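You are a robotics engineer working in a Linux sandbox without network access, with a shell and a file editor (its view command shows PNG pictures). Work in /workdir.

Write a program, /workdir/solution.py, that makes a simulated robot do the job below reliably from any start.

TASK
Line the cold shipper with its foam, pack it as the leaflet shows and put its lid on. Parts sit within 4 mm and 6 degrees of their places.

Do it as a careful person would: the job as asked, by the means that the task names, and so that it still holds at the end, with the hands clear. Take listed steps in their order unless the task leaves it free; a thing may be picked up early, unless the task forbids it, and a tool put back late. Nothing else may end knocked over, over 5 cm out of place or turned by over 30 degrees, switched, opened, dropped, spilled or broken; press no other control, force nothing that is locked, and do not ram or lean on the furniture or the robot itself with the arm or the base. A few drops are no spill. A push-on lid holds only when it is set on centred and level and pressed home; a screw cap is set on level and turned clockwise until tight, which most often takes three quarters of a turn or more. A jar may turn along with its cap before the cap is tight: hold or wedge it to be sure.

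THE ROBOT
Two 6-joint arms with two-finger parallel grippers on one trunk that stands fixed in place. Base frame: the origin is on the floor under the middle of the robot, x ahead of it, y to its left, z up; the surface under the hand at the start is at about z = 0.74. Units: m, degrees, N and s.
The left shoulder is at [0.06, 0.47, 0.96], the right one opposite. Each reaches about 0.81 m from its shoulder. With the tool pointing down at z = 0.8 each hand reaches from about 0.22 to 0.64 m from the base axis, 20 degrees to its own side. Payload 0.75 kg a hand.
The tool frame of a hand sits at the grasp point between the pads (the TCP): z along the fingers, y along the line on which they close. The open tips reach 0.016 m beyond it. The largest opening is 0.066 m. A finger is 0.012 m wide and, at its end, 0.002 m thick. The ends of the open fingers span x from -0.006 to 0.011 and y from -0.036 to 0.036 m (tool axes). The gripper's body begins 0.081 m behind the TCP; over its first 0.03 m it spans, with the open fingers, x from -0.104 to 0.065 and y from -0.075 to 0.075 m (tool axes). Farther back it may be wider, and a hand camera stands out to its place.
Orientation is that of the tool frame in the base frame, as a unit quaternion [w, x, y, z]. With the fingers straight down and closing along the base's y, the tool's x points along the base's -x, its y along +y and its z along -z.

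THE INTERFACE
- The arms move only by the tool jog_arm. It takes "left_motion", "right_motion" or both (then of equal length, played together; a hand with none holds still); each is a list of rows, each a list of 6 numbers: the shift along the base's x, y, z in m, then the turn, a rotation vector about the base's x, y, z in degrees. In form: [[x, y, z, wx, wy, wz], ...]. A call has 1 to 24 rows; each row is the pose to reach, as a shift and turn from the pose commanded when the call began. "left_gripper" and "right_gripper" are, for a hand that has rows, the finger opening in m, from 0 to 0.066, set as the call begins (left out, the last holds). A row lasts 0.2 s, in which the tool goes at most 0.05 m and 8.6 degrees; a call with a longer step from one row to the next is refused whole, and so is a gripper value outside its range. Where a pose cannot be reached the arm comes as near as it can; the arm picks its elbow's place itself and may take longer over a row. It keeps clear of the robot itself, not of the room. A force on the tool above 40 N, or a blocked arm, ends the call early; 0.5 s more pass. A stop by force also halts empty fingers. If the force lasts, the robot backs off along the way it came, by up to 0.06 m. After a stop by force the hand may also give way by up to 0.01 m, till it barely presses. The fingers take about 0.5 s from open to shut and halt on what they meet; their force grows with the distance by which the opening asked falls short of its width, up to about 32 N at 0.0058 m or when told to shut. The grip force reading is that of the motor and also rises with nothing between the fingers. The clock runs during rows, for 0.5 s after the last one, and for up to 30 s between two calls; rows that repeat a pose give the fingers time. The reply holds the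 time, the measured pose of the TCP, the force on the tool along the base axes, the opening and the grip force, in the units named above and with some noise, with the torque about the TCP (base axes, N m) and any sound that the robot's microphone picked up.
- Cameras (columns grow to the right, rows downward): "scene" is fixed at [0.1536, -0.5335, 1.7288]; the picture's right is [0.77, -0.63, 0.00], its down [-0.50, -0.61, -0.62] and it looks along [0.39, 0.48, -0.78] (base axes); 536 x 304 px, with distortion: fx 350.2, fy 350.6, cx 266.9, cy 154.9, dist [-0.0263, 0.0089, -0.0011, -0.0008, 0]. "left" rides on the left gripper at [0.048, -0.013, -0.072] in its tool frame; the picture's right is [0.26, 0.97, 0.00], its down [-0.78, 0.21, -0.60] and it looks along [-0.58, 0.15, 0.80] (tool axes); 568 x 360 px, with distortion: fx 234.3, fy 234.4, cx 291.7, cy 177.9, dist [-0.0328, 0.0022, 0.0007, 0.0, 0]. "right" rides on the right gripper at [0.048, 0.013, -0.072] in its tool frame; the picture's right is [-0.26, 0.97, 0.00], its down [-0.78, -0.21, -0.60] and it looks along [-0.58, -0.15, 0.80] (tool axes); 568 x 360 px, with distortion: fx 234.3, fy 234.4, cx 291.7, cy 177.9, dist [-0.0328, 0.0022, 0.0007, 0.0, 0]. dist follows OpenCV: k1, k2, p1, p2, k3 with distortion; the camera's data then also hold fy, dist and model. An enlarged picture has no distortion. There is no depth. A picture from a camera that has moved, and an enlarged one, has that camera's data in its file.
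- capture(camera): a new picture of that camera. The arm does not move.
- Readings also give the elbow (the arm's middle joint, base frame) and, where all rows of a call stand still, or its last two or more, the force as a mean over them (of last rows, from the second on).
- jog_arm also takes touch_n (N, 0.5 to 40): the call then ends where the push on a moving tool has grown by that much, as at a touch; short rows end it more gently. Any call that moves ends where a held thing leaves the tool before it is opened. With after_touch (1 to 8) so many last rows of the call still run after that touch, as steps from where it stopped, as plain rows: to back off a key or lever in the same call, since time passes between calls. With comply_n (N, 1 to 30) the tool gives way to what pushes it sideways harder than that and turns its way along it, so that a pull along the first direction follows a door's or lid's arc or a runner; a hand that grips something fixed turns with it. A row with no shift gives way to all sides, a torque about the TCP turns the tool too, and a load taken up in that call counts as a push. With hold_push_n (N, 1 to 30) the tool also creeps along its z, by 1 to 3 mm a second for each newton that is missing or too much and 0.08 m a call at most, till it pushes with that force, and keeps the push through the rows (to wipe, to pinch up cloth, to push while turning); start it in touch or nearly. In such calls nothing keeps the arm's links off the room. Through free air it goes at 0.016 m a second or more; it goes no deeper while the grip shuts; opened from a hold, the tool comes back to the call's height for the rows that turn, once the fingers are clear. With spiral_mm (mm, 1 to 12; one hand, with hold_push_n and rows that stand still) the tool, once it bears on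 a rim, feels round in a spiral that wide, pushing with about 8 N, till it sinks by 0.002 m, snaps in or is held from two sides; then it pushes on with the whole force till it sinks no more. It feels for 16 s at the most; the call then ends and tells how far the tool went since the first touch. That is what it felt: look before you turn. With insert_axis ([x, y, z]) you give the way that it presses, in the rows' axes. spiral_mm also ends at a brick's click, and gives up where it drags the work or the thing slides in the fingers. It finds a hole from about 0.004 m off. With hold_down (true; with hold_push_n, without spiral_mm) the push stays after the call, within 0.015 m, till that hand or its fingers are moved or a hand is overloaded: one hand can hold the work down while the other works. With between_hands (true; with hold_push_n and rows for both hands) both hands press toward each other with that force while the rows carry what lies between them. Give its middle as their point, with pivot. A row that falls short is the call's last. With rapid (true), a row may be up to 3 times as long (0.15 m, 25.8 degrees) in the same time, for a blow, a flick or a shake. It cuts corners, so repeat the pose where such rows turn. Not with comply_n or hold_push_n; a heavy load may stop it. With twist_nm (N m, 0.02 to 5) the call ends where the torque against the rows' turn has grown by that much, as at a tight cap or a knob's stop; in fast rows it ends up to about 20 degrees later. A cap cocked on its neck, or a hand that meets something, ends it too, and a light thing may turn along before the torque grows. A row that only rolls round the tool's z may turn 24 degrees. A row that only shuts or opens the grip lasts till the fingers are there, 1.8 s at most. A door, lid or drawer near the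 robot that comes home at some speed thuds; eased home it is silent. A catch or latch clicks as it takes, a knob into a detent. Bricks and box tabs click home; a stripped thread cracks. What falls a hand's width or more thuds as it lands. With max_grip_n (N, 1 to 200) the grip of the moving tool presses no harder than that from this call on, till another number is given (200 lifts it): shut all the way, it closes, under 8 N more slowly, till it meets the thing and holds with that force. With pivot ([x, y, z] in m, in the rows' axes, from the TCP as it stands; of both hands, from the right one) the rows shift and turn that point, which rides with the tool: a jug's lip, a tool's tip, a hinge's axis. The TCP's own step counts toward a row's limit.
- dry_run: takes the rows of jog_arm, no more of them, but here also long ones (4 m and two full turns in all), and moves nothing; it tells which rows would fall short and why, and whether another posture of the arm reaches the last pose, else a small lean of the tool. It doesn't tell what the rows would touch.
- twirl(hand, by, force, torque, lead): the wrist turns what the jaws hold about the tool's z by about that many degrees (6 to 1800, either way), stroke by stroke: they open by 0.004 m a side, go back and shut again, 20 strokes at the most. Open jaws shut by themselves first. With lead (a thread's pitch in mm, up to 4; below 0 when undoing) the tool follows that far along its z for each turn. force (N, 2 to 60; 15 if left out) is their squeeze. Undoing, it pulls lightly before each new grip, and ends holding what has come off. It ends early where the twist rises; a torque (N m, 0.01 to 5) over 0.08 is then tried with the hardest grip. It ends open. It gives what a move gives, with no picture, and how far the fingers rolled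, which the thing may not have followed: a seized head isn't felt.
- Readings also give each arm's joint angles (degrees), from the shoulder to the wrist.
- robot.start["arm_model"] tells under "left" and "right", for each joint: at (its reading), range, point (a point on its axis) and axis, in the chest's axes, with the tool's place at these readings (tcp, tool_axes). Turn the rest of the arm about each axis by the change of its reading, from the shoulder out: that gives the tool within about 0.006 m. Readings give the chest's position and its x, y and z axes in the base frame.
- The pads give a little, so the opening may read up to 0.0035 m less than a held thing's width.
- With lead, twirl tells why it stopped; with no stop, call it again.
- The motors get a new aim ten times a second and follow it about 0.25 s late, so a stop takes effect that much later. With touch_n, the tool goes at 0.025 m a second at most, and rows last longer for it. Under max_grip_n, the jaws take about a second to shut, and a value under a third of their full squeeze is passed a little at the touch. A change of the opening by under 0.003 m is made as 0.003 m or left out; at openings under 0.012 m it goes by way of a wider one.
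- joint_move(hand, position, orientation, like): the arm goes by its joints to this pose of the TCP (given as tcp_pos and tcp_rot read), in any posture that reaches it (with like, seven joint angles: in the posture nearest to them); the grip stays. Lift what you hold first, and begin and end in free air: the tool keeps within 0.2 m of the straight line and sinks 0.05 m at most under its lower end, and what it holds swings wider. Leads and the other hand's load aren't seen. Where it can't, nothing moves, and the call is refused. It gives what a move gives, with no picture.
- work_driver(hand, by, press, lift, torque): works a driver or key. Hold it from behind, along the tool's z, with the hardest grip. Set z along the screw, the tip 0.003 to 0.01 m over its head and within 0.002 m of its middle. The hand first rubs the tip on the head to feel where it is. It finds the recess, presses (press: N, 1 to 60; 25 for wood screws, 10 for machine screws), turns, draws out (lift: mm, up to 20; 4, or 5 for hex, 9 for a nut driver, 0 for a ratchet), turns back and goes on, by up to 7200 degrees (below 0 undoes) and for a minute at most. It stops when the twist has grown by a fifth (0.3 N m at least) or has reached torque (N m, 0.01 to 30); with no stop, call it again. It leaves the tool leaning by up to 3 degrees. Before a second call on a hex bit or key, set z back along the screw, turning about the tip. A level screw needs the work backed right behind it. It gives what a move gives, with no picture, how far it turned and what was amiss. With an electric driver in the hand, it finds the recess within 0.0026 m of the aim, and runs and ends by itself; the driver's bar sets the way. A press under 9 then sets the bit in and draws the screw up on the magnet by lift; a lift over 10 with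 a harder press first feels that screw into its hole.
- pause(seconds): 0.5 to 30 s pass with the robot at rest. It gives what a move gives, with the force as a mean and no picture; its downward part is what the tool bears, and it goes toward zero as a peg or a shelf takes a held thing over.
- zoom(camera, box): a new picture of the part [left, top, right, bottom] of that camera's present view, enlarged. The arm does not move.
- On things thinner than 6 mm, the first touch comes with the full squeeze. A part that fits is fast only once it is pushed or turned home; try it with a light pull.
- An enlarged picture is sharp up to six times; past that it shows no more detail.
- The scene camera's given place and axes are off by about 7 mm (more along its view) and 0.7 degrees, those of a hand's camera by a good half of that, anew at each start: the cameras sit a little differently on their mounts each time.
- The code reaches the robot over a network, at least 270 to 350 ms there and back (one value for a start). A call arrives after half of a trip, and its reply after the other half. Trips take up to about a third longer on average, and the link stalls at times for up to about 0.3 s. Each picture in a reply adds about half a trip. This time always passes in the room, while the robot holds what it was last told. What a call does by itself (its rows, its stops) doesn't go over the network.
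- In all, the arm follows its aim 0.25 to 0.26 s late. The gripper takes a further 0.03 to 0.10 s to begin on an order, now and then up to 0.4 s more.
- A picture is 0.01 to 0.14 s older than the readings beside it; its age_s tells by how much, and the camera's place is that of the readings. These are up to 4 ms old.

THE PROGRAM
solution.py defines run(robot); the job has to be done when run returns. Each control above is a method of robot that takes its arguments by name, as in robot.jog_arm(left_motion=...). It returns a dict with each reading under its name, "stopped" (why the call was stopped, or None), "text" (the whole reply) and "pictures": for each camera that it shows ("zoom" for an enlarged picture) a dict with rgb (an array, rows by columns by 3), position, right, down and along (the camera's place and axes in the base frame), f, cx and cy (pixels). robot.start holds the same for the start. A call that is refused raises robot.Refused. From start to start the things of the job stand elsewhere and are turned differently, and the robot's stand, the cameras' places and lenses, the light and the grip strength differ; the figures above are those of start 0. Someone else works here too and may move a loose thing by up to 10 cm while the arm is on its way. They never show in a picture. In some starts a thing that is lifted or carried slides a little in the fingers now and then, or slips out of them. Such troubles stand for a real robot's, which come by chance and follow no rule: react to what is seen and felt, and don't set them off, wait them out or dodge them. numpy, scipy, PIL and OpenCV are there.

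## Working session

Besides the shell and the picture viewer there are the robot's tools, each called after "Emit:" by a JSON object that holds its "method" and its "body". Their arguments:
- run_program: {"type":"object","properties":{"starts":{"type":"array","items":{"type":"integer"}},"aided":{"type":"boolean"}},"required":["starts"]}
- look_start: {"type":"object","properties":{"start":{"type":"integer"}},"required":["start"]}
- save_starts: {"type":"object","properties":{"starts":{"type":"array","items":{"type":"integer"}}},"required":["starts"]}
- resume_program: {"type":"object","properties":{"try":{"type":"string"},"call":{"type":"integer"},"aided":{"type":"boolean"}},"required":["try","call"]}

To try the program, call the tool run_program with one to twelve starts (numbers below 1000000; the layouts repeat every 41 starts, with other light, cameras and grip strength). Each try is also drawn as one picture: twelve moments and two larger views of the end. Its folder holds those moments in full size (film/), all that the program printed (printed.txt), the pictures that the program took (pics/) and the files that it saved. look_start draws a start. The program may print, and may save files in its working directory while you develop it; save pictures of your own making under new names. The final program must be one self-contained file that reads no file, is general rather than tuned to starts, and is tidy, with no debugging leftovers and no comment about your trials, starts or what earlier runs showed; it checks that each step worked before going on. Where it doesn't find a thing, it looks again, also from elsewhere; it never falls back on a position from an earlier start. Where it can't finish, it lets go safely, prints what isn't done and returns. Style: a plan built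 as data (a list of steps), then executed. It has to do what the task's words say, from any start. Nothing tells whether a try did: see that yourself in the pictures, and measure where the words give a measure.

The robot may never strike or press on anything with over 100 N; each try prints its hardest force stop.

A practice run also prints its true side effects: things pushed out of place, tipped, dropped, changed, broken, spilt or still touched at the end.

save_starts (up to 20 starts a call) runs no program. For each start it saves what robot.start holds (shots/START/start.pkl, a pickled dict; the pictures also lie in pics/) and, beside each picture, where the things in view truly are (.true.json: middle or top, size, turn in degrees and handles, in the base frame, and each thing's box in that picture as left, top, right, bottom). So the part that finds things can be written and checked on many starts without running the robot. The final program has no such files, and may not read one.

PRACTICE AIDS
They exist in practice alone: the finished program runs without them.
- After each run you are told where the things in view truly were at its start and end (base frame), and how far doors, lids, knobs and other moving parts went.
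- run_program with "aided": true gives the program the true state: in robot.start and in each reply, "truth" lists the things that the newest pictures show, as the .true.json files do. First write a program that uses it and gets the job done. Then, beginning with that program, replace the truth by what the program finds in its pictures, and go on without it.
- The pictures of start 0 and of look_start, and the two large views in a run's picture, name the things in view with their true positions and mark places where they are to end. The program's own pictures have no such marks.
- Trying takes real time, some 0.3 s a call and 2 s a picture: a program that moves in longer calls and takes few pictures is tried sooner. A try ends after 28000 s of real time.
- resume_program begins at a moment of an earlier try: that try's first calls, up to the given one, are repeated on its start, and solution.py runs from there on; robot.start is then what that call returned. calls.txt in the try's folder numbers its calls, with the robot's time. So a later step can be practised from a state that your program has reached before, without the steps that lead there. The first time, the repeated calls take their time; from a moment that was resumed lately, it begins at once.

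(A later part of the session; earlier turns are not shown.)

View /workdir/runs/029_start24/film.png

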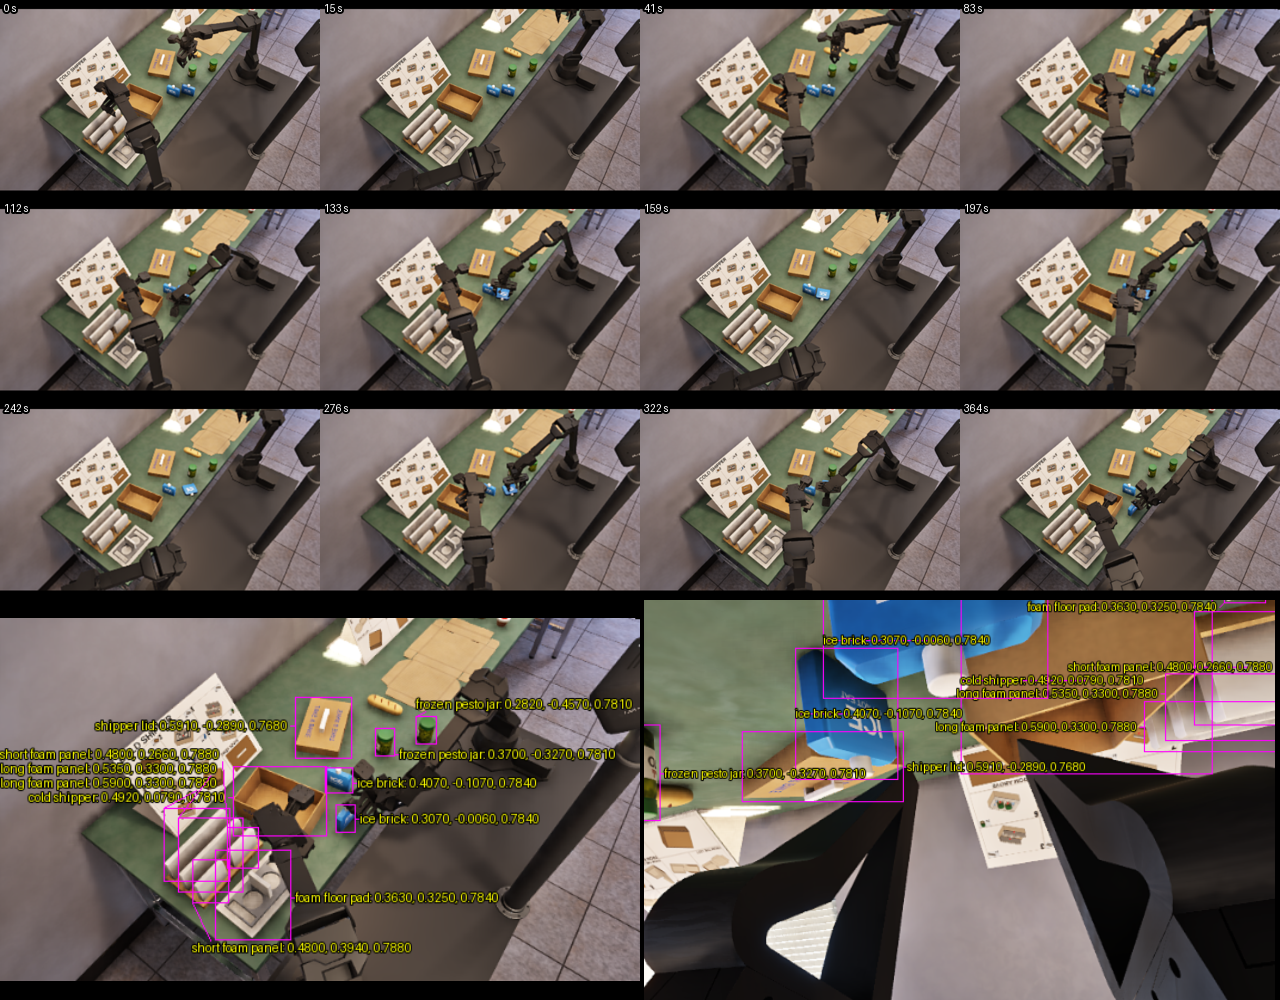

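```bash
cd /workdir && ls && wc -l src/*.py && grep -n "LAID" -A 60 runs/029_start22/log.txt | cut -c1-220 | head -120
```

```text
__pycache__
a_big.py
a_cl.py
a_col.py
a_col2.py
a_fric.py
a_fric2.py
a_fric3.py
a_k.py
a_lag.py
a_lag2.py
a_lag3.py
a_lag4.py
a_lag5.py
a_lag6.py
a_mem.py
a_placed.py
a_probe.py
a_probe2.py
a_rel.py
armerr.py
at.sh
build.py
dev.py
dims.pkl
dims.py
drop.py
e1.py
e2.py
e3.py
e4.py
e5.py
e6.py
e7.py
e8.py
e9.py
ed.py
explore.py
fd.txt
fitdims.py
fric.png
lags.pkl
layouts.py
lg.sh
lib.py
m.png
mont.py
off.py
old
pics
plot.py
probe.py
runs
shots
solution.py
src
start0
t_find.py
t_fric.py
t_lie.py
t_mov.py
t_plan.py
t_press.py
t_reach.py
t_rel.py
t_survey.py
tip.py
   95 src/a_head.py
  130 src/b_arm.py
   83 src/c_shapes.py
   93 src/d_parts.py
   76 src/e_picture.py
  225 src/f_belief.py
  203 src/g_track.py
  104 src/h_search.py
  187 src/i_hand.py
  288 src/j_world.py
  240 src/k_choice.py
  293 src/l_job.py
 2017 total
101:[69 148] LAID
102-[70 153]  glide r (305 -463 904) by (0 0 64) miss (0.3 -0.3 0.3 -0.1 0.0 -0.2) F (-1 -1 -4) w66.1
103-[73 163]  glide l (240 700 1020) by (-17 755 22) miss (0.7 1.2 -0.1 0.8 -0.1 0.0) F (-3 -6 -4) w66.1
104-[75 166]  glide r (305 -463 962) by (0 0 58) miss (-0.2 0.2 0.1 0.0 0.1 0.1) F (-2 0 -5) w66.1
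105-[76 170]  glide r (240 -700 1020) by (-66 -237 58) miss (-0.1 -0.8 0.6 -0.2 -0.3 0.1) F (-3 4 -4) w66.1
106-[77 170]   fit cold shipper ['s38'] q1.00 w0.99 s34 z1.8  d(0.1 -0.1 -0.0 -0.0 -0.0 0.0)  err(3.8 4.0 -0.0) yaw 0.3 tilt 0.0/0
107-[77 170]   fit rack ['s38'] q0.81 w0.76 s33 z3.0  d(-0.6 0.2 -0.0 -0.0 0.0 0.0)  
108-[77 170]   mem ra:65/94 lo:96/27 lo:98/27 sh:97/22 sh:93/20
109-[77 170]   fit foam floor pad ['s38'] q0.99 w0.97 s49 z0.9  d(0.0 0.4 -0.0 -0.0 0.0 0.1)  err(0.6 4.7 0.0) yaw 0.2 tilt 0.0/0
110-[77 170]   fit shipper lid ['s38'] q0.94 w0.92 s40 z1.8  d(-0.0 -0.3 -0.0 -0.0 -0.0 -0.0)  err(5.0 3.8 0.0) yaw 0.5 tilt 0.0/0
111-[77 170]   fit ice brick ['s38'] q0.74 w0.67 s9 z1.1  d(0.0 -0.2 -0.0 0.0 0.0 -0.2)  err(3.7 2.0 0.5) yaw 0.7 tilt 0.0/0
112-[77 170]   fit ice brick ['s38'] q0.78 w0.68 s9 z0.7  d(0.1 0.1 -0.0 0.0 -0.0 -0.1)  err(3.1 2.5 0.5) yaw 0.8 tilt 0.0/0
113-[77 170]   fit pesto jar ['s38'] q0.95 w0.93 s23 z0.3  d(-0.0 -0.0 -0.0 -0.0 0.0 -0.0)  err(4.2 1.8 -0.4) yaw 0.0 tilt 0.0/0
114-[78 170]   fit pesto jar ['s39'] q0.23 w0.15 s10 z2.6 BAD d(-26.3 15.2 0.0 0.0 -0.0 -23.5)  err(-18.2 20.4 13.6) yaw 0.0 tilt 0.0/90
115-[79 170]   fit pesto jar ['s40'] q0.94 w0.91 s43 z0.7  d(1.0 -0.0 1.6 -0.0 -1.2 0.0)  err(4.5 1.5 0.0) yaw 0.0 tilt 90.0/90
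116-[79 170] search pesto jar 38 (0.320 -0.458) -76
117-[79 170]   fit pesto jar ['s40'] q0.93 w0.90 s43 z0.7  d(0.0 -0.0 -0.0 -0.0 0.0 -0.0)  err(4.5 1.5 0.0) yaw 0.0 tilt 90.0/90
118-[80 178]  glide l (300 200 1050) by (61 -499 30) miss (0.5 -1.1 0.1 -0.0 0.1 -0.0) F (-5 6 -4) w66.1
119-[81 178]   fit cold shipper ['l41'] q0.99 w0.98 s27 z1.2  d(0.1 0.2 0.0 0.0 0.0 -0.0)  err(3.2 4.1 -0.0) yaw 0.3 tilt 0.0/0
120-[81 178]   fit rack ['l41'] q0.93 w0.90 s30 z3.3  d(0.7 -0.2 0.0 0.0 -0.0 -0.0)  
121-[81 178]   mem ra:95/60 lo:73/7 lo:90/16 sh:82/9 sh:82/5
122-[81 178]   fit foam floor pad ['l41'] q0.94 w0.93 s47 z1.9  d(0.5 0.5 -0.0 0.0 0.0 0.1)  err(1.7 4.3 0.0) yaw 0.3 tilt 0.0/0
123-[81 178]   fit ice brick ['l41'] q1.00 w1.00 s5 z1.3 BAD d(0.1 -0.1 -0.0 0.0 -0.0 -0.0)  err(4.2 2.1 0.5) yaw 0.6 tilt 0.0/0
124-[81 178]   fit ice brick ['l41'] q1.00 w1.00 s6 z1.2  d(-0.1 -0.0 -0.0 0.0 -0.0 -0.0)  err(3.4 2.7 0.5) yaw 0.7 tilt 0.0/0
125-[82 185]  glide r (300 -200 1050) by (60 500 31) miss (1.1 -0.5 0.1 0.1 -0.1 -0.0) F (-5 -6 -4) w66.1
126-[83 185]   fit cold shipper ['r42'] q0.97 w0.93 s29 z1.5  d(-0.1 -0.0 -0.0 -0.0 -0.0 -0.0)  err(3.6 4.0 -0.0) yaw 0.3 tilt 0.0/0
127-[83 185]   fit foam floor pad ['r42'] q0.86 w0.84 s30 z1.0  d(0.0 -0.1 -0.0 0.0 0.0 0.0)  err(1.6 4.1 0.0) yaw 0.3 tilt 0.0/0
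128-[83 185]   fit shipper lid ['r42'] q0.95 w0.93 s39 z1.5  d(-0.0 0.2 -0.0 0.0 0.0 -0.1)  err(5.1 3.8 0.0) yaw 0.4 tilt 0.0/0
129-[83 185]   fit ice brick ['r42'] q0.95 w0.93 s38 z2.3  d(0.3 0.2 0.0 -0.0 0.0 0.2)  err(4.2 2.3 0.5) yaw 0.8 tilt 0.0/0
130-[83 185]   fit ice brick ['r42'] q0.99 w0.99 s42 z1.9  d(0.2 -0.1 -0.0 0.0 0.0 0.3)  err(3.5 2.7 0.5) yaw 1.0 tilt 0.0/0
131-[83 185]   fit pesto jar ['r42'] q0.75 w0.59 s31 z1.4  d(0.1 0.0 -0.2 -0.0 -0.0 -0.0)  err(5.0 1.7 0.0) yaw 0.0 tilt 90.0/90
132-[83 185]   fit pesto jar ['r42'] q0.93 w0.93 s42 z1.4  d(-0.1 0.1 0.0 -0.0 0.0 -0.3)  err(4.4 2.0 -0.4) yaw 0.0 tilt 0.0/0
133-[83 185] PRINT up 0.0 err(5.1 1.8 0.0) yaw 0.0 tilt 90.0/90
134-[83 185] GRASP pesto jar right (0.304 -0.463 0.772) head 14 lean 42 w54
135-[84 191]  glide r (304 -463 871) by (4 -263 -180) miss (0.2 0.6 -0.6 -0.4 0.3 0.2) F (-6 1 2) w66.1
136-[85 192]  glide r (304 -463 854) by (0 1 -18) miss (0.1 -0.0 -0.0 0.0 -0.1 -0.3) F (1 -1 3) w66.1
137-[87 192]   fit pesto jar ['r43', 's44'] q0.96 w0.94 s91 z2.0  d(0.1 0.0 0.3 -0.0 0.1 -0.0)  err(4.9 1.6 0.0) yaw 0.0 tilt 90.0/90
138-[90 192]   fit cold shipper ['s45', 'l46', 'r47'] q0.99 w0.99 s60 z1.5  d(-0.0 0.2 -0.0 -0.0 -0.0 0.1)  err(3.8 4.2 -0.0) yaw 0.3 tilt 0.0/0
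139-[90 192]   fit foam floor pad ['s45', 'l46', 'r47'] q0.94 w0.92 s68 z0.5  d(-0.1 -0.1 -0.0 0.0 -0.0 0.0)  err(1.6 3.9 0.0) yaw 0.4 tilt 0.0/0
140-[90 192]   fit shipper lid ['s45', 'l46', 'r47'] q0.90 w0.86 s46 z1.3  d(0.9 -1.0 0.0 -0.0 -0.0 -0.6)  err(6.6 4.1 0.0) yaw -0.3 tilt 0.0/0
141-[90 192]   fit ice brick ['s45', 'l46', 'r47'] q0.82 w0.73 s14 z1.4  d(0.9 -0.4 0.0 0.0 0.0 -0.4)  err(5.3 2.1 0.5) yaw 0.4 tilt 0.0/0
142-[90 192]   fit ice brick ['s45', 'l46', 'r47'] q0.86 w0.76 s15 z0.8  d(-0.4 0.6 -0.0 -0.0 -0.0 -0.1)  err(3.4 3.4 0.5) yaw 0.8 tilt 0.0/0
143-[90 192]   fit pesto jar ['s45', 'l46', 'r47'] q0.97 w0.96 s69 z1.3  d(-0.1 0.0 -0.4 -0.0 -0.1 -0.0)  err(5.1 2.2 0.0) yaw 0.0 tilt 90.0/90
144-[90 192]   fit pesto jar ['s45', 'l46', 'r47'] q0.94 w0.89 s40 z2.5  d(1.4 0.9 -0.0 -0.0 0.0 -0.2)  err(6.1 2.5 -0.4) yaw 0.0 tilt 0.0/0
145-[91 197]  glide r (304 -463 829) by (-1 -1 -24) miss (0.1 -0.0 -0.4 0.1 0.2 -0.1) F (1 -1 3) w66.1
146-[92 199]  glide r (304 -463 819) by (0 -0 -10) miss (0.1 -0.0 0.2 0.0 -0.3 -0.1) F (-7 1 3) w66.1
147-[93 201]  glide r (304 -463 772) by (0 -0 -47) miss (0.2 0.8 0.0 0.1 -0.2 0.1) F (-6 1 4) w66.1
148-[94 201]   fit pesto jar ['r48'] q0.98 w0.97 s49 z0.9  d(0.3 0.0 0.2 -0.0 0.2 0.0)  err(5.2 1.2 0.0) yaw 0.0 tilt 90.0/90
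149-[97 210]  glide r (328 -518 773) by (23 -55 2) miss (-0.0 -0.1 -0.3 -0.0 -0.1 0.4) F (7 0 -7) w52.9
150-[99 215]  glide r (327 -518 839) by (0 0 65) miss (-1.1 -0.3 0.4 0.0 -0.2 -0.1) F (-2 -0 -5) w66.1
151-[101 215]   fit pesto jar ['r49', 's50'] q0.95 w0.95 s92 z2.0  d(-1.3 -0.0 1.1 -0.0 0.4 0.0)  err(5.2 2.7 0.0) yaw 0.0 tilt 90.0/90
152-[102 218]  glide r (328 -517 864) by (0 0 25) miss (-0.4 0.1 0.6 0.1 -0.0 0.2) F (-1 -1 -5) w66.1
153-[102 218] PRINT up 0.0 err(5.2 2.7 0.0) yaw 0.0 tilt 90.0/90
154-[102 218] PRINT trouble no hand can bring the pesto jar to its seat
155-[102 218] PRINT up 0.0 err(5.2 2.7 0.0) yaw 0.0 tilt 90.0/90
156-[102 218] PRINT trouble no hand can bring the pesto jar to its seat
157-[102 218] PRINT up 0.0 err(5.2 2.7 0.0) yaw 0.0 tilt 90.0/90
158-[102 218] PRINT trouble no hand can bring the pesto jar to its seat
159-[102 218] PRINT up 0.0 err(5.2 2.7 0.0) yaw 0.0 tilt 90.0/90
160-[102 218] PRINT trouble no hand can bring the pesto jar to its seat
161-[102 218] PRINT up 0.0 err(5.2 2.7 0.0) yaw 0.0 tilt 90.0/90
```

```bash
cd /workdir && cat src/k_choice.py
```

```text
# ---------------------------------------------------------------- choosing holds and spots

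# `tool` is the hand's pose in the frame of the thing that it holds.
Hold = namedtuple("Hold", "hand grip tool cost key")
LEANS = np.array([0, 10, 20, 30, 40, 50, 62, 74, 90, -90]) * DEG
SLACK = {LONG: 0.055, SHORT: 0.055, PAD: 0.05}  # reach won by gripping foam at a slant
RISE = {LONG: 0.006, SHORT: 0.006, BRICK: 0.006}  # keeps slanting fingertips from going deeper
DECK = (0.18, np.inf, -0.06)  # from a shoulder, where the wrist would meet the robot's trunk
NEVER = 100.0
RELAY_COST = {PAD: 3, LONG: 40, SHORT: 40, BRICK: 3, JAR: 3, LID: 3}
SLIDE_COST = 2.5
ROOM = 26 * MM  # by how much the open fingers are wider than what they take or leave


def twins(kind):
    """The turns that leave a thing looking the same."""
    return np.array([flat(0, 0, turn, 0) for turn in kind.turns])


def posture(tool, T):
    """Stoop of an arm's shoulder, and bend, twist and roll of its wrist, at some poses."""
    arm = T[..., :3, 3] - WRIST * T[..., :3, 2]
    stoop, elbow = tool.arm.stretch(arm)
    bearing = np.arctan2(arm[..., 1], arm[..., 0])
    level = (T[..., 0, 2] + 1j * T[..., 1, 2]) * np.exp(-1j * bearing)
    along = (T[..., 2, 2] + 1j * level.real) * np.exp(-1j * (stoop + elbow))
    roll = wrap(np.arctan2(-T[..., 0, 1], T[..., 1, 1]) - bearing)
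    twist = np.arctan2(level.imag, along.imag)
    return stoop - tool.offsets[1], np.arccos(along.real), abs(twist), abs(roll)


def strain(holds, poses, lift, slack=0.0):
    """How awkward each hold (first axis) is for its arm, at and above each of some poses."""
    costs = []
    for hold in holds:
        T = inv(hold.hand.tool.parent.world()) @ poses @ hold.tool
        stoop, bend, twist, roll = posture(hold.hand.tool, T)
        wrist = T[..., :3, 3] - WRIST * T[..., :3, 2]
        length = np.linalg.norm(wrist + (0, 0, lift), axis=-1)
        beyond = ((length > REACH - 2 * MM + slack) | (stoop > 67.5 * DEG) | (twist > 80 * DEG)
                  | (abs(bend - 66 * DEG) > 52 * DEG) | (roll > 150 * DEG) | (wrist < DECK).all(-1))
        costs.append(excess(length, 0.53, 0.05) + excess(-length, -0.28, 0.04)
                     + excess(stoop, 63 * DEG, 3 * DEG) + excess(roll, 50 * DEG, 55 * DEG)
                     + excess(abs(bend - 68 * DEG), 38 * DEG, 10 * DEG)
                     + excess(twist, 45 * DEG, 25 * DEG) + NEVER * beyond)
    return np.array(costs)


def crowding(holds, poses, obstacles, ground=TABLE):
    """How near each hold (first axis) brings the hand to obstacles, given as (kind, pose)."""
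    fingers, body = hand_points(0)
    margin, costs = np.repeat([0, 4 * MM], [len(fingers), len(body)]), []
    for hold in holds:
        apart = np.sign(fingers) * (0, min(hold.grip.width + ROOM, OPEN) / 2, 0)
        points = apply(poses @ hold.tool, np.r_[fingers + apart, body])
        gap = points[..., 2] - ground
        for kind, T in obstacles:
            local = apply(inv(T), points)
            near = np.all(np.abs(local - kind.middle) < kind.size / 2 + 0.013, -1)
            for solid in kind.solids if near.any() else ():
                gap[near] = np.minimum(gap[near], solid.gap(local[near]))
        gap = np.min(gap - margin, -1)
        costs.append(excess(-gap, -9 * MM, 4 * MM) + NEVER * (gap < -1 * MM))
    return np.array(costs)


def cheapest(holds, costs, count):
    order = np.argsort(costs)[:count]
    return [holds[k] for k in order], costs[order]


class Chooser:
    """Weighs holds, and spots on the bench, by how easy they make the steps that are left."""

    def __init__(self, world):
        self.world, self.uses, self.visited = world, Counter(), [np.zeros(3)]

    def holds(self, thing, grips, hands):
        """All ways to hold a thing, and their costs, which grow each time that one is tried."""
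        holds = []
        for hand, spot in product(hands, grips):
            for heading, lean in product(spot.headings, LEANS):
                key = thing, hand, id(spot), heading, lean
                point = spot.point + (0, 0, RISE.get(thing.kind, 0) * abs(np.sin(lean)))
                tool = tool_pose(point, heading, lean, spot.slant) @ pose(-PINCH)
                cost = spot.cost + (lean / (30 * DEG)) ** 2 + 0.3 * self.uses[key] ** 2
                holds.append(Hold(hand, spot, tool, cost, key))
        return holds, np.array([hold.cost for hold in holds])

    def obstacles(self, without):
        return [(TRUNK, np.eye(4))] + [(thing.kind, thing.world()) for thing in self.world.things
                                       if thing.solids and thing not in without]

    def taking(self, thing, grips=None, ignored=()):
        """Holds on a thing where it is, each turned to its best side, and their costs."""
        if hand := self.world.holder(thing):
            return [hand.hold], np.zeros(1)
        free = [hand for hand in self.world.hands if not hand.load]
        holds, cost = self.holds(thing, grips or thing.kind.grips, free)
        turns = np.eye(4)[None] if thing is self.world.shipper else twins(thing.kind)
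        poses, slack = thing.world() @ turns, SLACK.get(thing.kind, 0)
        cost = (strain(holds, poses, 0.015, slack) + cost[:, None]
                + crowding(holds, poses, self.obstacles([thing, *ignored])))
        turned = zip(holds, turns[cost.argmin(1)])
        return [hold._replace(tool=turn @ hold.tool) for hold, turn in turned], cost.min(1)

    @staticmethod
    def placing(step, holds, shippers, slack=0.0):
        """Costs by hold, pose of the shipper and twin, of putting a step's part in."""
        seats = step.seat @ twins(step.kind)
        packed = [(SHIPPER, np.eye(4))] + [(s.kind, s.seat) for s in PLAN[:PLAN.index(step)]]
        return (strain(holds, shippers[:, None] @ seats, step.gates[0, 2] + 0.01, slack)
                + crowding(holds, seats, packed, ground=0)[:, None])

    def ways(self, step, thing, shippers):
        """Costs, by pose of the shipper, of a step done in one go and done by way of the bench.

        A part can change hands only in the middle of the bench, so that has to be free for it."""
        holds, taking = self.taking(thing)
        later, relay = self.holds(thing, thing.kind.grips, self.world.hands)
        relay += taking.min() + RELAY_COST[thing.kind] * (1 + self.uses[thing]) ** 2
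        change = np.outer([hold.hand is not holds[taking.argmin()].hand for hold in later],
                          excess(-abs(shippers[:, 1, 3]), -0.08, 0.025))
        return (np.min(self.placing(step, holds, shippers).min(2) + taking[:, None], 0),
                np.min(self.placing(step, later, shippers).min(2) + relay[:, None] + change, 0))

    def direct(self, step, thing):
        """The best hold to carry a part to its seat with."""
        holds, taking = self.taking(thing)
        placing = self.placing(step, holds, self.world.shipper.world()[None])
        return holds[np.argmin(taking + placing.min((1, 2)))]

    def seat(self, step, hold):
        """The seat of a step, turned the way that suits a hold best."""
        cost = self.placing(step, [hold], self.world.shipper.world()[None], slack=6 * MM)[0, 0]
        if cost.min() >= NEVER:
            raise Trouble("the shipper is out of reach")
        return step.seat @ twins(step.kind)[cost.argmin()]

    def margins(self, thing, poses):
        """How far a thing at some poses is from the bench's edge, the things and all else."""
        ends = grid(np.linspace(-0.5, 0.5, 9), np.linspace(-0.5, 0.5, 6), range(1 + thing.lies()))
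        points = apply(poses, ends * thing.kind.size)
        return [m.min(-1) for m in self.world.bench.margins(points, self.world.standing(thing))]

    def free_spots(self, thing):
        """Poses on the bench that have room for a thing, and their costs."""
        spots = np.array([flat(*spot) for spot in grid(
            np.arange(0.26, 0.62, 0.015), np.arange(-0.35, 0.5, 0.015),
            np.arange(0, 2 * np.pi / len(thing.kind.turns) - DEG, 30 * DEG))])
        edge, things, clutter = self.margins(thing, spots)
        cost = (excess(-edge, -0.025, 0.02) + excess(-things, -0.06, 0.025)
                + np.minimum(excess(-clutter, -0.04, 0.01), 30)
                + np.linalg.norm((spots - thing.world())[:, :2, 3], axis=1) / 0.3
                + excess(np.sum(cdist(spots[:, :3, 3], self.visited) < 0.04, 1), 1, 0.5))
        free = (edge > -0.15 * thing.kind.size[1]) & (things > 0.015)
        return spots[free], cost[free]

    def relay(self, step, thing):
        """A hold and a free spot from where the part can then go in at one go.

        A part that lies on its side or is already held may also go to a spot that is less good."""
        detour = 15 if thing.lies() or self.world.holder(thing) else NEVER
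        spots, cost = self.free_spots(thing)
        spots = spots[:, None] @ twins(thing.kind)
        later, onward = self.holds(thing, thing.kind.grips, self.world.hands)
        onward += self.placing(step, later, self.world.shipper.world()[None]).min((1, 2))
        holds, taking = cheapest(*self.taking(thing), 30)
        later, onward = cheapest(later, onward, 60)
        down = strain(holds, spots, 0.015, slack=-8 * MM) + taking[:, None, None] + cost[:, None]
        up = strain(later, spots, 0.015, slack=-8 * MM) + onward[:, None, None]
        few = np.argsort(down.min((0, 2)) + np.minimum(up.min((0, 2)), detour))[:160:4]
        down = down[:, few] + crowding(holds, spots[few], self.obstacles([thing]))
        up = up[:, few] + crowding(later, spots[few], self.obstacles([thing]))
        cost = down + np.minimum(up.min((0, 2)), detour)[:, None]
        best, spot, twin = np.unravel_index(cost.argmin(), cost.shape)
        self.uses[thing] += 1
        if cost.min() >= NEVER:
            raise Trouble(f"there is no spot to set the {thing.name} down on")
        self.visited.append(spots[few[spot], twin, :3, 3])
        return holds[best], spots[few[spot], twin]

    def slide(self, thing, effort):
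        """A hold and a spot to slide a thing to, or None if that does not pay.

        `effort` tells what the further work costs with the thing at each of some poses."""
        holds, taking = self.taking(thing, thing.kind.tugs)
        if taking.min() >= NEVER:
            return None
        here, steps = thing.world(), np.arange(-15, 16) * 0.015
        moves = grid(steps, steps, [0], [0], [0], np.arange(-6, 7) * 15 * DEG)
        least = np.minimum(np.ravel(self.margins(thing, here)) - 2 * MM, (-0.02, 0.012, 0.012))
        for share in 1, 0.25, 0.5, 0.75, 1:
            spots = np.array([moved(here, share * move) for move in moves])
            margins = np.array(self.margins(thing, spots))
            free = np.all(margins.T >= least, 1)
            moves, spots, (edge, things, clutter) = moves[free], spots[free], margins[:, free]
        *then, now = effort(np.r_[spots, [here]])
        cost = (SLIDE_COST + np.linalg.norm(moves * np.repeat([10, 1.2], 3), axis=1)
                + excess(-edge, -0.01, 0.015) + excess(-np.minimum(things, clutter), -0.04, 0.015))
        cost = strain(holds, spots, 0.015) + taking[:, None] + cost
        few = np.argsort(cost.min(0) + then)[:12]
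        cost = cost[:, few] + crowding(holds, spots[few], self.obstacles(thing.family()))
        total = np.where(cost < NEVER, cost + np.array(then)[few], np.inf)
        best, spot = np.unravel_index(total.argmin(), total.shape)
        return (thing, holds[best], spots[few[spot]]) if total.min() < now else None

    def shipper_slide(self, remaining):
        """A slide of the shipper that eases the remaining steps or frees the way to a part."""
        shipper, part = self.world.shipper, remaining[0][1]
        if part.parent is shipper:
            return None
        holds, taking = cheapest(*self.taking(part, ignored=shipper.family()), 3)
        bulk = [(member.kind, inv(shipper.world()) @ member.world()) for member in shipper.family()]

        def effort(spots):
            hindrance = crowding(holds, np.linalg.inv(spots) @ part.world(), bulk, ground=0)
            return np.min(hindrance.T + taking, 1) + sum(
                np.minimum(*self.ways(step, thing, spots)) for step, thing in remaining)

        return self.slide(shipper, effort)

    def part_slide(self, thing):
        """A slide that brings a part on the bench to where it is easily picked up or stood up."""
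        holds, cost = self.holds(thing, thing.kind.grips, self.world.hands)
        turns, obstacles = twins(thing.kind), self.obstacles([thing])
        holds = [hold._replace(tool=turn @ hold.tool) for hold, turn in product(holds, turns)]
        low = crowding(holds, np.array([thing.world(), flat(0, 0, 0)]), []).sum(1)
        holds, cost = cheapest(holds, np.repeat(cost, len(turns)) + low, 64)

        def effort(spots):
            total = strain(holds, spots, 0.015, slack=-0.01) + cost[:, None]
            best, total = total.argmin(0), total.min(0)
            for k in set(best):
                total[best == k] += crowding([holds[k]], spots[best == k], obstacles)[0]
            return total

        return self.slide(thing, effort)
```

```bash
cd /workdir && cat src/a_head.py src/b_arm.py src/c_shapes.py src/d_parts.py
```

```text
"""Line a cold shipper with foam, pack it as its leaflet shows and put the lid on."""
from collections import Counter, namedtuple
from itertools import product

import cv2
import numpy as np
from scipy import ndimage
from scipy.spatial import ConvexHull
from scipy.spatial.distance import cdist
from scipy.spatial.transform import Rotation

DEG = np.pi / 180
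MM = 0.001
TABLE = 0.74
HANDS = ("left", "right")


# ---------------------------------------------------------------- rigid poses

def rot(vector):
    return cv2.Rodrigues(np.asarray(vector, float))[0]


def rotvec(matrix):
    return Rotation.from_matrix(matrix).as_rotvec()


def pose(position=(0, 0, 0), axes=None):
    T = np.eye(4)
    T[:3, 3] = position
    if axes is not None:
        T[:3, :3] = axes
    return T


def flat(x, y, yaw, z=TABLE):
    return pose((x, y, z), rot((0, 0, yaw)))


def inv(T):
    return pose(-T[:3, :3].T @ T[:3, 3], T[:3, :3].T)


def apply(T, points):
    """Points carried by a pose, or by each of an array of poses."""
    shift = T[:3, 3] if T.ndim == 2 else T[..., None, :3, 3]
    return np.asarray(points, float) @ T[..., :3, :3].swapaxes(-1, -2) + shift


def moved(T, step):
    """T shifted by step[:3] and turned about its own origin by step[3:], in base axes."""
    return pose(T[:3, 3] + step[:3], rot(step[3:]) @ T[:3, :3])


def between(A, B):
    """The step that takes pose A to pose B."""
    return np.r_[B[:3, 3] - A[:3, 3], rotvec(B[:3, :3] @ A[:3, :3].T)]


def distance(A, B):
    """How far apart two poses are, a radian counting as a tenth of a metre."""
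    return np.linalg.norm(between(A, B) * np.repeat([1, 0.1], 3))


def raised(T, height):
    return pose((0, 0, height)) @ T


def yaw_of(T):
    return np.arctan2(T[1, 0] - T[0, 1], T[0, 0] + T[1, 1])


def wrap(angle, period=2 * np.pi):
    return (angle + period / 2) % period - period / 2


def unit(vector):
    vector = np.asarray(vector, float)
    return vector / np.maximum(np.linalg.norm(vector, axis=-1, keepdims=True), 1e-12)


def excess(value, free, scale):
    return (np.maximum(value - free, 0) / scale) ** 2


def grid(*axes):
    return np.stack(np.meshgrid(*axes, indexing="ij"), -1).reshape(-1, len(axes))


DOWN = np.diag([-1.0, 1.0, -1.0])


def tool_pose(position, heading=0.0, lean=0.0, slant=0.0):
    """Fingers down, the camera facing `heading`; `lean` swings the tips that way, `slant` aside."""
    return pose(position, rot((0, 0, heading)) @ rot((slant, 0, 0)) @ rot((0, -lean, 0)) @ DOWN)

# ---------------------------------------------------------------- the arms

class Trouble(Exception):
    """A step did not work out."""


JOINTS = [0, 1, 3, 4, 5, 6]
OPEN = 0.066
ARM_RADIUS = 0.045
WRIST = 0.2    # from the wrist to the tool's centre
REACH = 0.596  # from the shoulder to the wrist, at most
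CRANK = 11.3 * DEG  # the bend in the upper arm


class Arm:
    """Kinematics and readings of one arm."""

    def __init__(self, hand, start):
        model = start["arm_model"][hand]
        chest = np.round(start["chest position"], 2)
        self.hand = hand
        self.zero = np.array(model["at"])[JOINTS] * DEG
        self.limits = np.array(model["range"])[JOINTS] * DEG + [4 * DEG, -4 * DEG]
        self.limits[[1, 2, 4], [1, 0, 0]] = np.array([69, 24, 6]) * DEG
        self.points = np.array(model["point"])[JOINTS] + chest
        self.axes = unit(np.array(model["axis"])[JOINTS])
        self.shoulder = self.points[1]
        axes = Rotation.from_matrix(np.array(model["tool_axes"]).T).as_matrix()
        self.home = pose(np.array(model["tcp"]) + chest, axes)
        self.command = self.home.copy()
        self.read(start)

    def chain(self, q):
        """Tool pose, and a point on each joint's axis with that axis."""
        R, t, points, axes = np.eye(3), np.zeros(3), [], []
        for point, axis, angle in zip(self.points, self.axes, q - self.zero):
            points.append(R @ point + t)
            axes.append(R @ axis)
            R = R @ rot(axis * angle)
            t = points[-1] - R @ point
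        return pose(t, R) @ self.home, np.array(points), np.array(axes)

    def fk(self, q):
        return self.chain(q)[0]

    def jacobian(self, q):
        T, points, axes = self.chain(q)
        return T, np.c_[np.cross(axes, T[:3, 3] - points), axes].T

    def stretch(self, wrist):
        """Angles of shoulder and elbow for places of the wrist, given from the shoulder."""
        length = np.minimum(np.linalg.norm(wrist, axis=-1), REACH)
        bones = np.linalg.norm(self.points[[2, 4]] - self.points[[1, 2]], axis=1)
        half = np.arccos(length / bones.sum())
        return np.arccos(wrist[..., 2] / length) - half - CRANK, 2 * half + CRANK

    def seed(self, T):
        """Rough joint angles for a pose, with the elbow up and the wrist bent down."""
        wrist = apply(T @ inv(self.home), self.points[4]) - self.shoulder
        shoulder, elbow = self.stretch(wrist)
        bearing = np.arctan2(wrist[1], wrist[0])
        sense = np.sign(self.axes[0, 2])
        roll = wrap(bearing - yaw_of(T @ pose(axes=DOWN)))
        return np.array([sense * bearing, shoulder, elbow, 0, max(np.pi - shoulder - elbow, 0.5),
                         sense * roll])

    def ik(self, T, q=None):
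        """Joint angles that read as pose T, or None."""
        q = self.seed(T) if q is None else q.copy()
        for _ in range(25):
            here, J = self.jacobian(q)
            error = between(here, T)
            if np.abs(error).max() < 2e-5:
                q[5] = wrap(q[5])
                return q
            step = np.linalg.solve(J.T @ J + 1e-6 * np.eye(6), J.T @ error)
            q += step * min(1, 0.35 / np.abs(step).max())
            q[2] = max(q[2], 15 * DEG)
        return None

    def allows(self, q):
        return np.all(q >= self.limits[:, 0]) and np.all(q <= self.limits[:, 1])

    def read(self, reply):
        """Blend the rounded readings into precise joint angles."""
        angles = np.array(reply[self.hand + "_joint angles"])[JOINTS] * DEG
        w, *xyz = reply[self.hand + "_tcp_rot"]
        told = pose(reply[self.hand + "_tcp_pos"], Rotation.from_quat([*xyz, w]).as_matrix())
        T, J = self.jacobian(angles)
        weight = 1 / np.repeat([0.15 * MM, 0.12 * DEG], 3)
        A = np.r_[J * weight[:, None], np.eye(6) / (0.04 * DEG)]
        b = np.r_[between(T, told) * weight, np.zeros(6)]
        self.q = angles + np.linalg.lstsq(A, b, rcond=None)[0]
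        self.reading = self.fk(self.q)
        self.width = reply[self.hand + "_width"]


class Lag:
    """How far an arm's soft joints trail their commands, by sag and by friction."""

    WEIGHTS = np.array([5.44, 6.85, 2.83])  # newtons that hang on the elbow, wrist and tool
    GIVE = np.array([0, 0.206, 0.201, 0.96, 0.59, 0]) * DEG  # sag for a newton metre
    FRICTION = np.array([0.3, 0.164, 0.366, 0.095, 0.087, 0.266]) * DEG
    BINDING = np.array([0, 0.476, 0.164, 0, 0, 0])  # how friction grows with the sag
    LESSON = np.repeat([3 * MM, 0.6 * DEG], 3)  # the most that one move teaches

    def __init__(self, arm):
        self.arm, self.rest, self.load = arm, arm.q, 0.0
        self.side, self.offset = np.zeros(6), np.zeros(6)

    def neutral(self):
        """The command that leaves the arm where it is without pushing on anything."""
        self.rest, self.side = self.arm.q, np.zeros(6)
        return self.lead(self.rest)

    def lead(self, q):
        """The commanded pose that takes the joints on to q."""
        self.side = np.clip(self.side + (q - self.rest) / (0.03 * DEG), -1, 1)
        self.rest = q
        T, points, axes = self.arm.chain(q)
        levers = np.cross(axes, np.r_[points[[2, 4]], [T[:3, 3]]][:, None] - points)[..., 2]
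        levers *= np.arange(6) < [[2], [3], [6]]
        sag = self.GIVE * ((self.WEIGHTS + (0, 0, self.load)) @ levers)
        friction = self.FRICTION + self.BINDING * np.abs(sag)
        return moved(self.arm.fk(q + sag + self.side * friction), self.offset)

    def learn(self, miss):
        """Make up in part for what a move through free air has left over."""
        self.offset += 0.2 * np.clip(miss, -self.LESSON, self.LESSON)

# ---------------------------------------------------------------- shapes

BENCH, CARD, FOAM, TRAY, ICE, CAP, PESTO, ROBOT, UNKNOWN = range(9)


def block(*rings, at=(0, 0), corner=0):
    """Corners of stacked rectangles, each (length, width, height above the foot) in mm."""
    arc = np.linspace(0, np.pi / 2, 4 if corner else 1)
    return MM * np.array([
        (at[0] + sx * (length / 2 - corner + corner * np.cos(a)),
         at[1] + sy * (width / 2 - corner + corner * np.sin(a)), z)
        for length, width, z in rings for sx in (-1, 1) for sy in (-1, 1) for a in arc])


def drum(*rings, at=(0, 0), sides=24):
    """Points on stacked circles, each (diameter, height above the foot) in mm."""
    return MM * np.array([
        (at[0] + diameter / 2 * np.cos(a), at[1] + diameter / 2 * np.sin(a), z)
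        for diameter, z in rings for a in np.arange(sides) * 2 * np.pi / sides])


class Convex:
    """Planes and edges of the hull of some points."""

    def __init__(self, points):
        hull, self.points = ConvexHull(points), points
        _, first = np.unique(np.round(hull.equations, 5) + 0.0, axis=0, return_index=True)
        self.planes = hull.equations[first]
        normals, ends, faces = hull.equations[:, :3], [], []
        for i, neighbours in enumerate(hull.neighbors):
            for k, j in enumerate(neighbours):
                if i < j and normals[i] @ normals[j] < 0.9999:
                    ends.append(points[np.delete(hull.simplices[i], k)])
                    faces.append(normals[[i, j]])
        self.ends, self.faces = np.array(ends), np.array(faces)
        self.sharp = np.sum(self.faces[:, 0] * self.faces[:, 1], 1) < np.cos(36 * DEG)

    def cross(self, eye, rays):
        """Where rays enter and leave, and through which planes."""
        speed = rays @ self.planes[:, :3].T
        speed[np.abs(speed) < 1e-12] = 1e-12
        t = -(self.planes[:, :3] @ eye + self.planes[:, 3]) / speed
        entering, leaving = np.where(speed < 0, t, -np.inf), np.where(speed > 0, t, np.inf)
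        return entering.max(1), leaving.min(1), entering.argmax(1), leaving.argmin(1)

    def gap(self, points):
        return np.max(points @ self.planes[:, :3].T + self.planes[:, 3], -1)

    def edges(self, eye, hollow=False):
        facing = np.einsum("ijk,ik->ij", self.faces, eye - self.ends[:, 0]) > 0
        outline = facing[:, 0] != facing[:, 1]
        return self.ends[self.sharp if hollow else outline | self.sharp & facing[:, 0]]


class Solid:
    """A convex piece of one material, less some convex hollows."""

    def __init__(self, material, points, hollows=(), exact=True):
        self.material, self.points, self.exact = material, points, exact
        self.body = Convex(points)
        self.hollows = [Convex(hollow) for hollow in hollows]
        self.centre = (points.min(0) + points.max(0)) / 2
        self.radius = np.linalg.norm(points - self.centre, axis=1).max()

    def hit(self, eye, rays):
        """How far along the rays this solid is met, and the surface normals there."""
        t, out, face, _ = self.body.cross(eye, rays)
        normal = self.body.planes[face, :3]
        for hollow in self.hollows:
            first, last, _, face = hollow.cross(eye, rays)
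            inside = (first < t + 1e-7) & (last > t)
            t = np.where(inside, last, t)
            normal[inside] = -hollow.planes[face[inside], :3]
        return np.where((t > 0) & (t < out - 1e-7), t, np.inf), normal

    def gap(self, points):
        """Roughly how far points lie outside this solid."""
        return np.max([self.body.gap(points), *(-h.gap(points) for h in self.hollows)], 0)

    def edges(self, eye):
        return np.concatenate([self.body.edges(eye), *(h.edges(eye, True) for h in self.hollows)])



# ---------------------------------------------------------------- the things of the job

# Where the fingers pinch, the headings that the hand may have there, the thickness between the
# fingers, whether the faces are flat, how much less this hold is liked than the best one, and
# how far the fingers slant against the faces.
Grip = namedtuple("Grip", "point headings width plane cost slant")
ALONG = np.array([0, 180]) * DEG
ACROSS = np.array([90, 270]) * DEG
AROUND = np.arange(0, 360, 15) * DEG


def grip(point, headings, width, plane=True, cost=0.0, slant=0):
    return Grip(np.array(point) * MM, headings, width * MM, plane, cost, slant * DEG)


class Kind:
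    """Shape of a thing, with `grips` to carry it by and `tugs` to slide it over the bench by.

    Its x runs along it and its origin is in the middle of its foot."""

    def __init__(self, name, solids, grips=(), tugs=(), turns=ALONG, soft_axis=None, weight=0.1):
        self.name, self.solids, self.grips, self.tugs = name, solids, grips, tugs or grips
        self.turns, self.soft_axis, self.weight = turns, soft_axis, weight
        self.points = np.concatenate([solid.points for solid in solids])
        self.size = _, width, height = np.ptp(self.points, axis=0)
        self.middle = self.points.min(0) + self.size / 2
        on_side = pose((0, height / 2, width / 2), rot((90 * DEG, 0, 0)))
        self.rests = [np.eye(4), on_side] if width < height else [np.eye(4)]


def panel(name, length):
    rings = (length - 6, 12, 0), (length, 18, 5), (length, 18, 90), (length - 4, 14, 96)
    return Kind(name, [Solid(FOAM, block(*rings))], [grip((0, 0, 83), ALONG, 18)], soft_axis=1)


LONG = panel("long foam panel", 229)
SHORT = panel("short foam panel", 99)
RACK_SLOTS = [(kind, pose((x * MM, y * MM, 0))) for kind, x, y in (
    (LONG, 0, 0), (LONG, 0, 55), (SHORT, 64, -55), (SHORT, -64, -55))]
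RACK = Kind("rack", [
    Solid(CARD, block((252, 150.5, 0), (252, 150.5, 15.5)), [
        apply(slot, block(*((kind.size[0] / MM + 2, 20, z) for z in (0, 15.5))))
        for kind, slot in RACK_SLOTS])], turns=[0])
SHIPPER = Kind("cold shipper", [
    Solid(CARD, block((237, 145, 0), (237, 145, 82)), [block((231, 139, 4), (231, 139, 82))])],
    tugs=[spot for side in (-1, 1) for spot in (
        grip((side * 117, 0, 60), ACROSS, 3, cost=0.5),
        *(grip((x, side * 71, 60), ALONG, 3, cost=abs(x) / 50) for x in (-75, 0, 75)),
        *(grip((x, side * 61.5, 68), ALONG, 22, cost=3) for x in (-36, 36)))])
PAD = Kind("foam floor pad", [
    Solid(FOAM, block((223, 131, 0), (229, 137, 5), (229, 137, 12))),
    Solid(TRAY, block((192.5, 100.5, 12), (192.5, 100.5, 21)),
          [drum((56, 12), (56, 21), at=(side * 36, 0)) for side in (-1, 1)]
          + [block((24, 86, 12), (24, 86, 21), at=(side * 80, 0)) for side in (-1, 1)]),
    Solid(FOAM, block((11.5, 71.5, 21), (11.5, 71.5, 86), (7.5, 67.5, 88)))],
    [grip((0, 0, 64), ACROSS, 12)], soft_axis=0)
BRICK = Kind("ice brick", [
    Solid(ICE, block((79, 17, 0), (84, 22, 4), (84, 22, 68), (73, 16.5, 74.5), corner=4)),
    Solid(FOAM, drum((17.2, 74.5), (17.2, 89), sides=16))],
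    [grip((0, 0, 56), ALONG, 22), grip((0, 0, 84.5), AROUND, 17, False, 1.0)], weight=1.5)
JAR = Kind("pesto jar", [
    Solid(PESTO, drum((48, 0), (54, 4), (54, 69))), Solid(CAP, drum((54, 69), (54, 81.2)))],
    [grip((0, 0, 68), [0], 54, False)],
    [grip((0, 0, 56), [0], 54, False), grip((0, 0, 24), [0], 54, False, slant=180)],
    turns=AROUND, weight=2.0)
LID = Kind("shipper lid", [
    Solid(CARD, block((239, 147, 0), (239, 147, 32))),
    Solid(FOAM, block((99, 15.6, 45.6), (99, 15.6, 54.5), (96, 12.6, 56))),
    *(Solid(FOAM, block((8.6, 14, 32), (8.6, 14, 45.6), at=(side * 44.6, 0))) for side in (-1, 1))],
    [grip((0, 0, 46), ALONG, 16)],
    [grip((0, 0, 49 + abs(slant) / 8), ALONG, 17, cost=abs(slant) / 10, slant=slant)
     for slant in range(-40, 41, 8)], weight=0.6)

TRUNK = Kind("robot's trunk", [
    Solid(ROBOT, block((360, 1200, 0), (360, 1200, 834))),
    *(Solid(ROBOT, drum((286, 780), (286, 834), (226, 950), at=(60, side * 470), sides=12))
      for side in (-1, 1))])

# The hand, in the tool frame: where it pinches, its body, its camera and a finger's sections.
PINCH = np.array([2, 0, 8]) * MM
GRIPPER = [Solid(ROBOT, block((70, 170, -150), (70, 170, -85)), exact=False),
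           Solid(ROBOT, block((70, 60, -130), (70, 60, -80), at=(-70, 0)), exact=False),
           Solid(ROBOT, block((40, 70, -120), (40, 70, -64), at=(50, 0)), exact=False)]
FINGER_TIP = (16, 0.8, 10.8, 1.6), (-20, -5.2, 19.9, 11.6)
FINGER_ROOT = (-20, -3, 20, 14), (-33, -4, 31, 24), (-50, -6, 31, 27), (-80, -9, 22, 30)


def finger(side):
    return [Solid(ROBOT, MM * np.array([(x, side * y, z) for z, *xs, thick in sections
                                        for x in xs for y in (0.4, thick)]), exact=exact)
            for sections, exact in ((FINGER_TIP, True), (FINGER_ROOT, False))]
```

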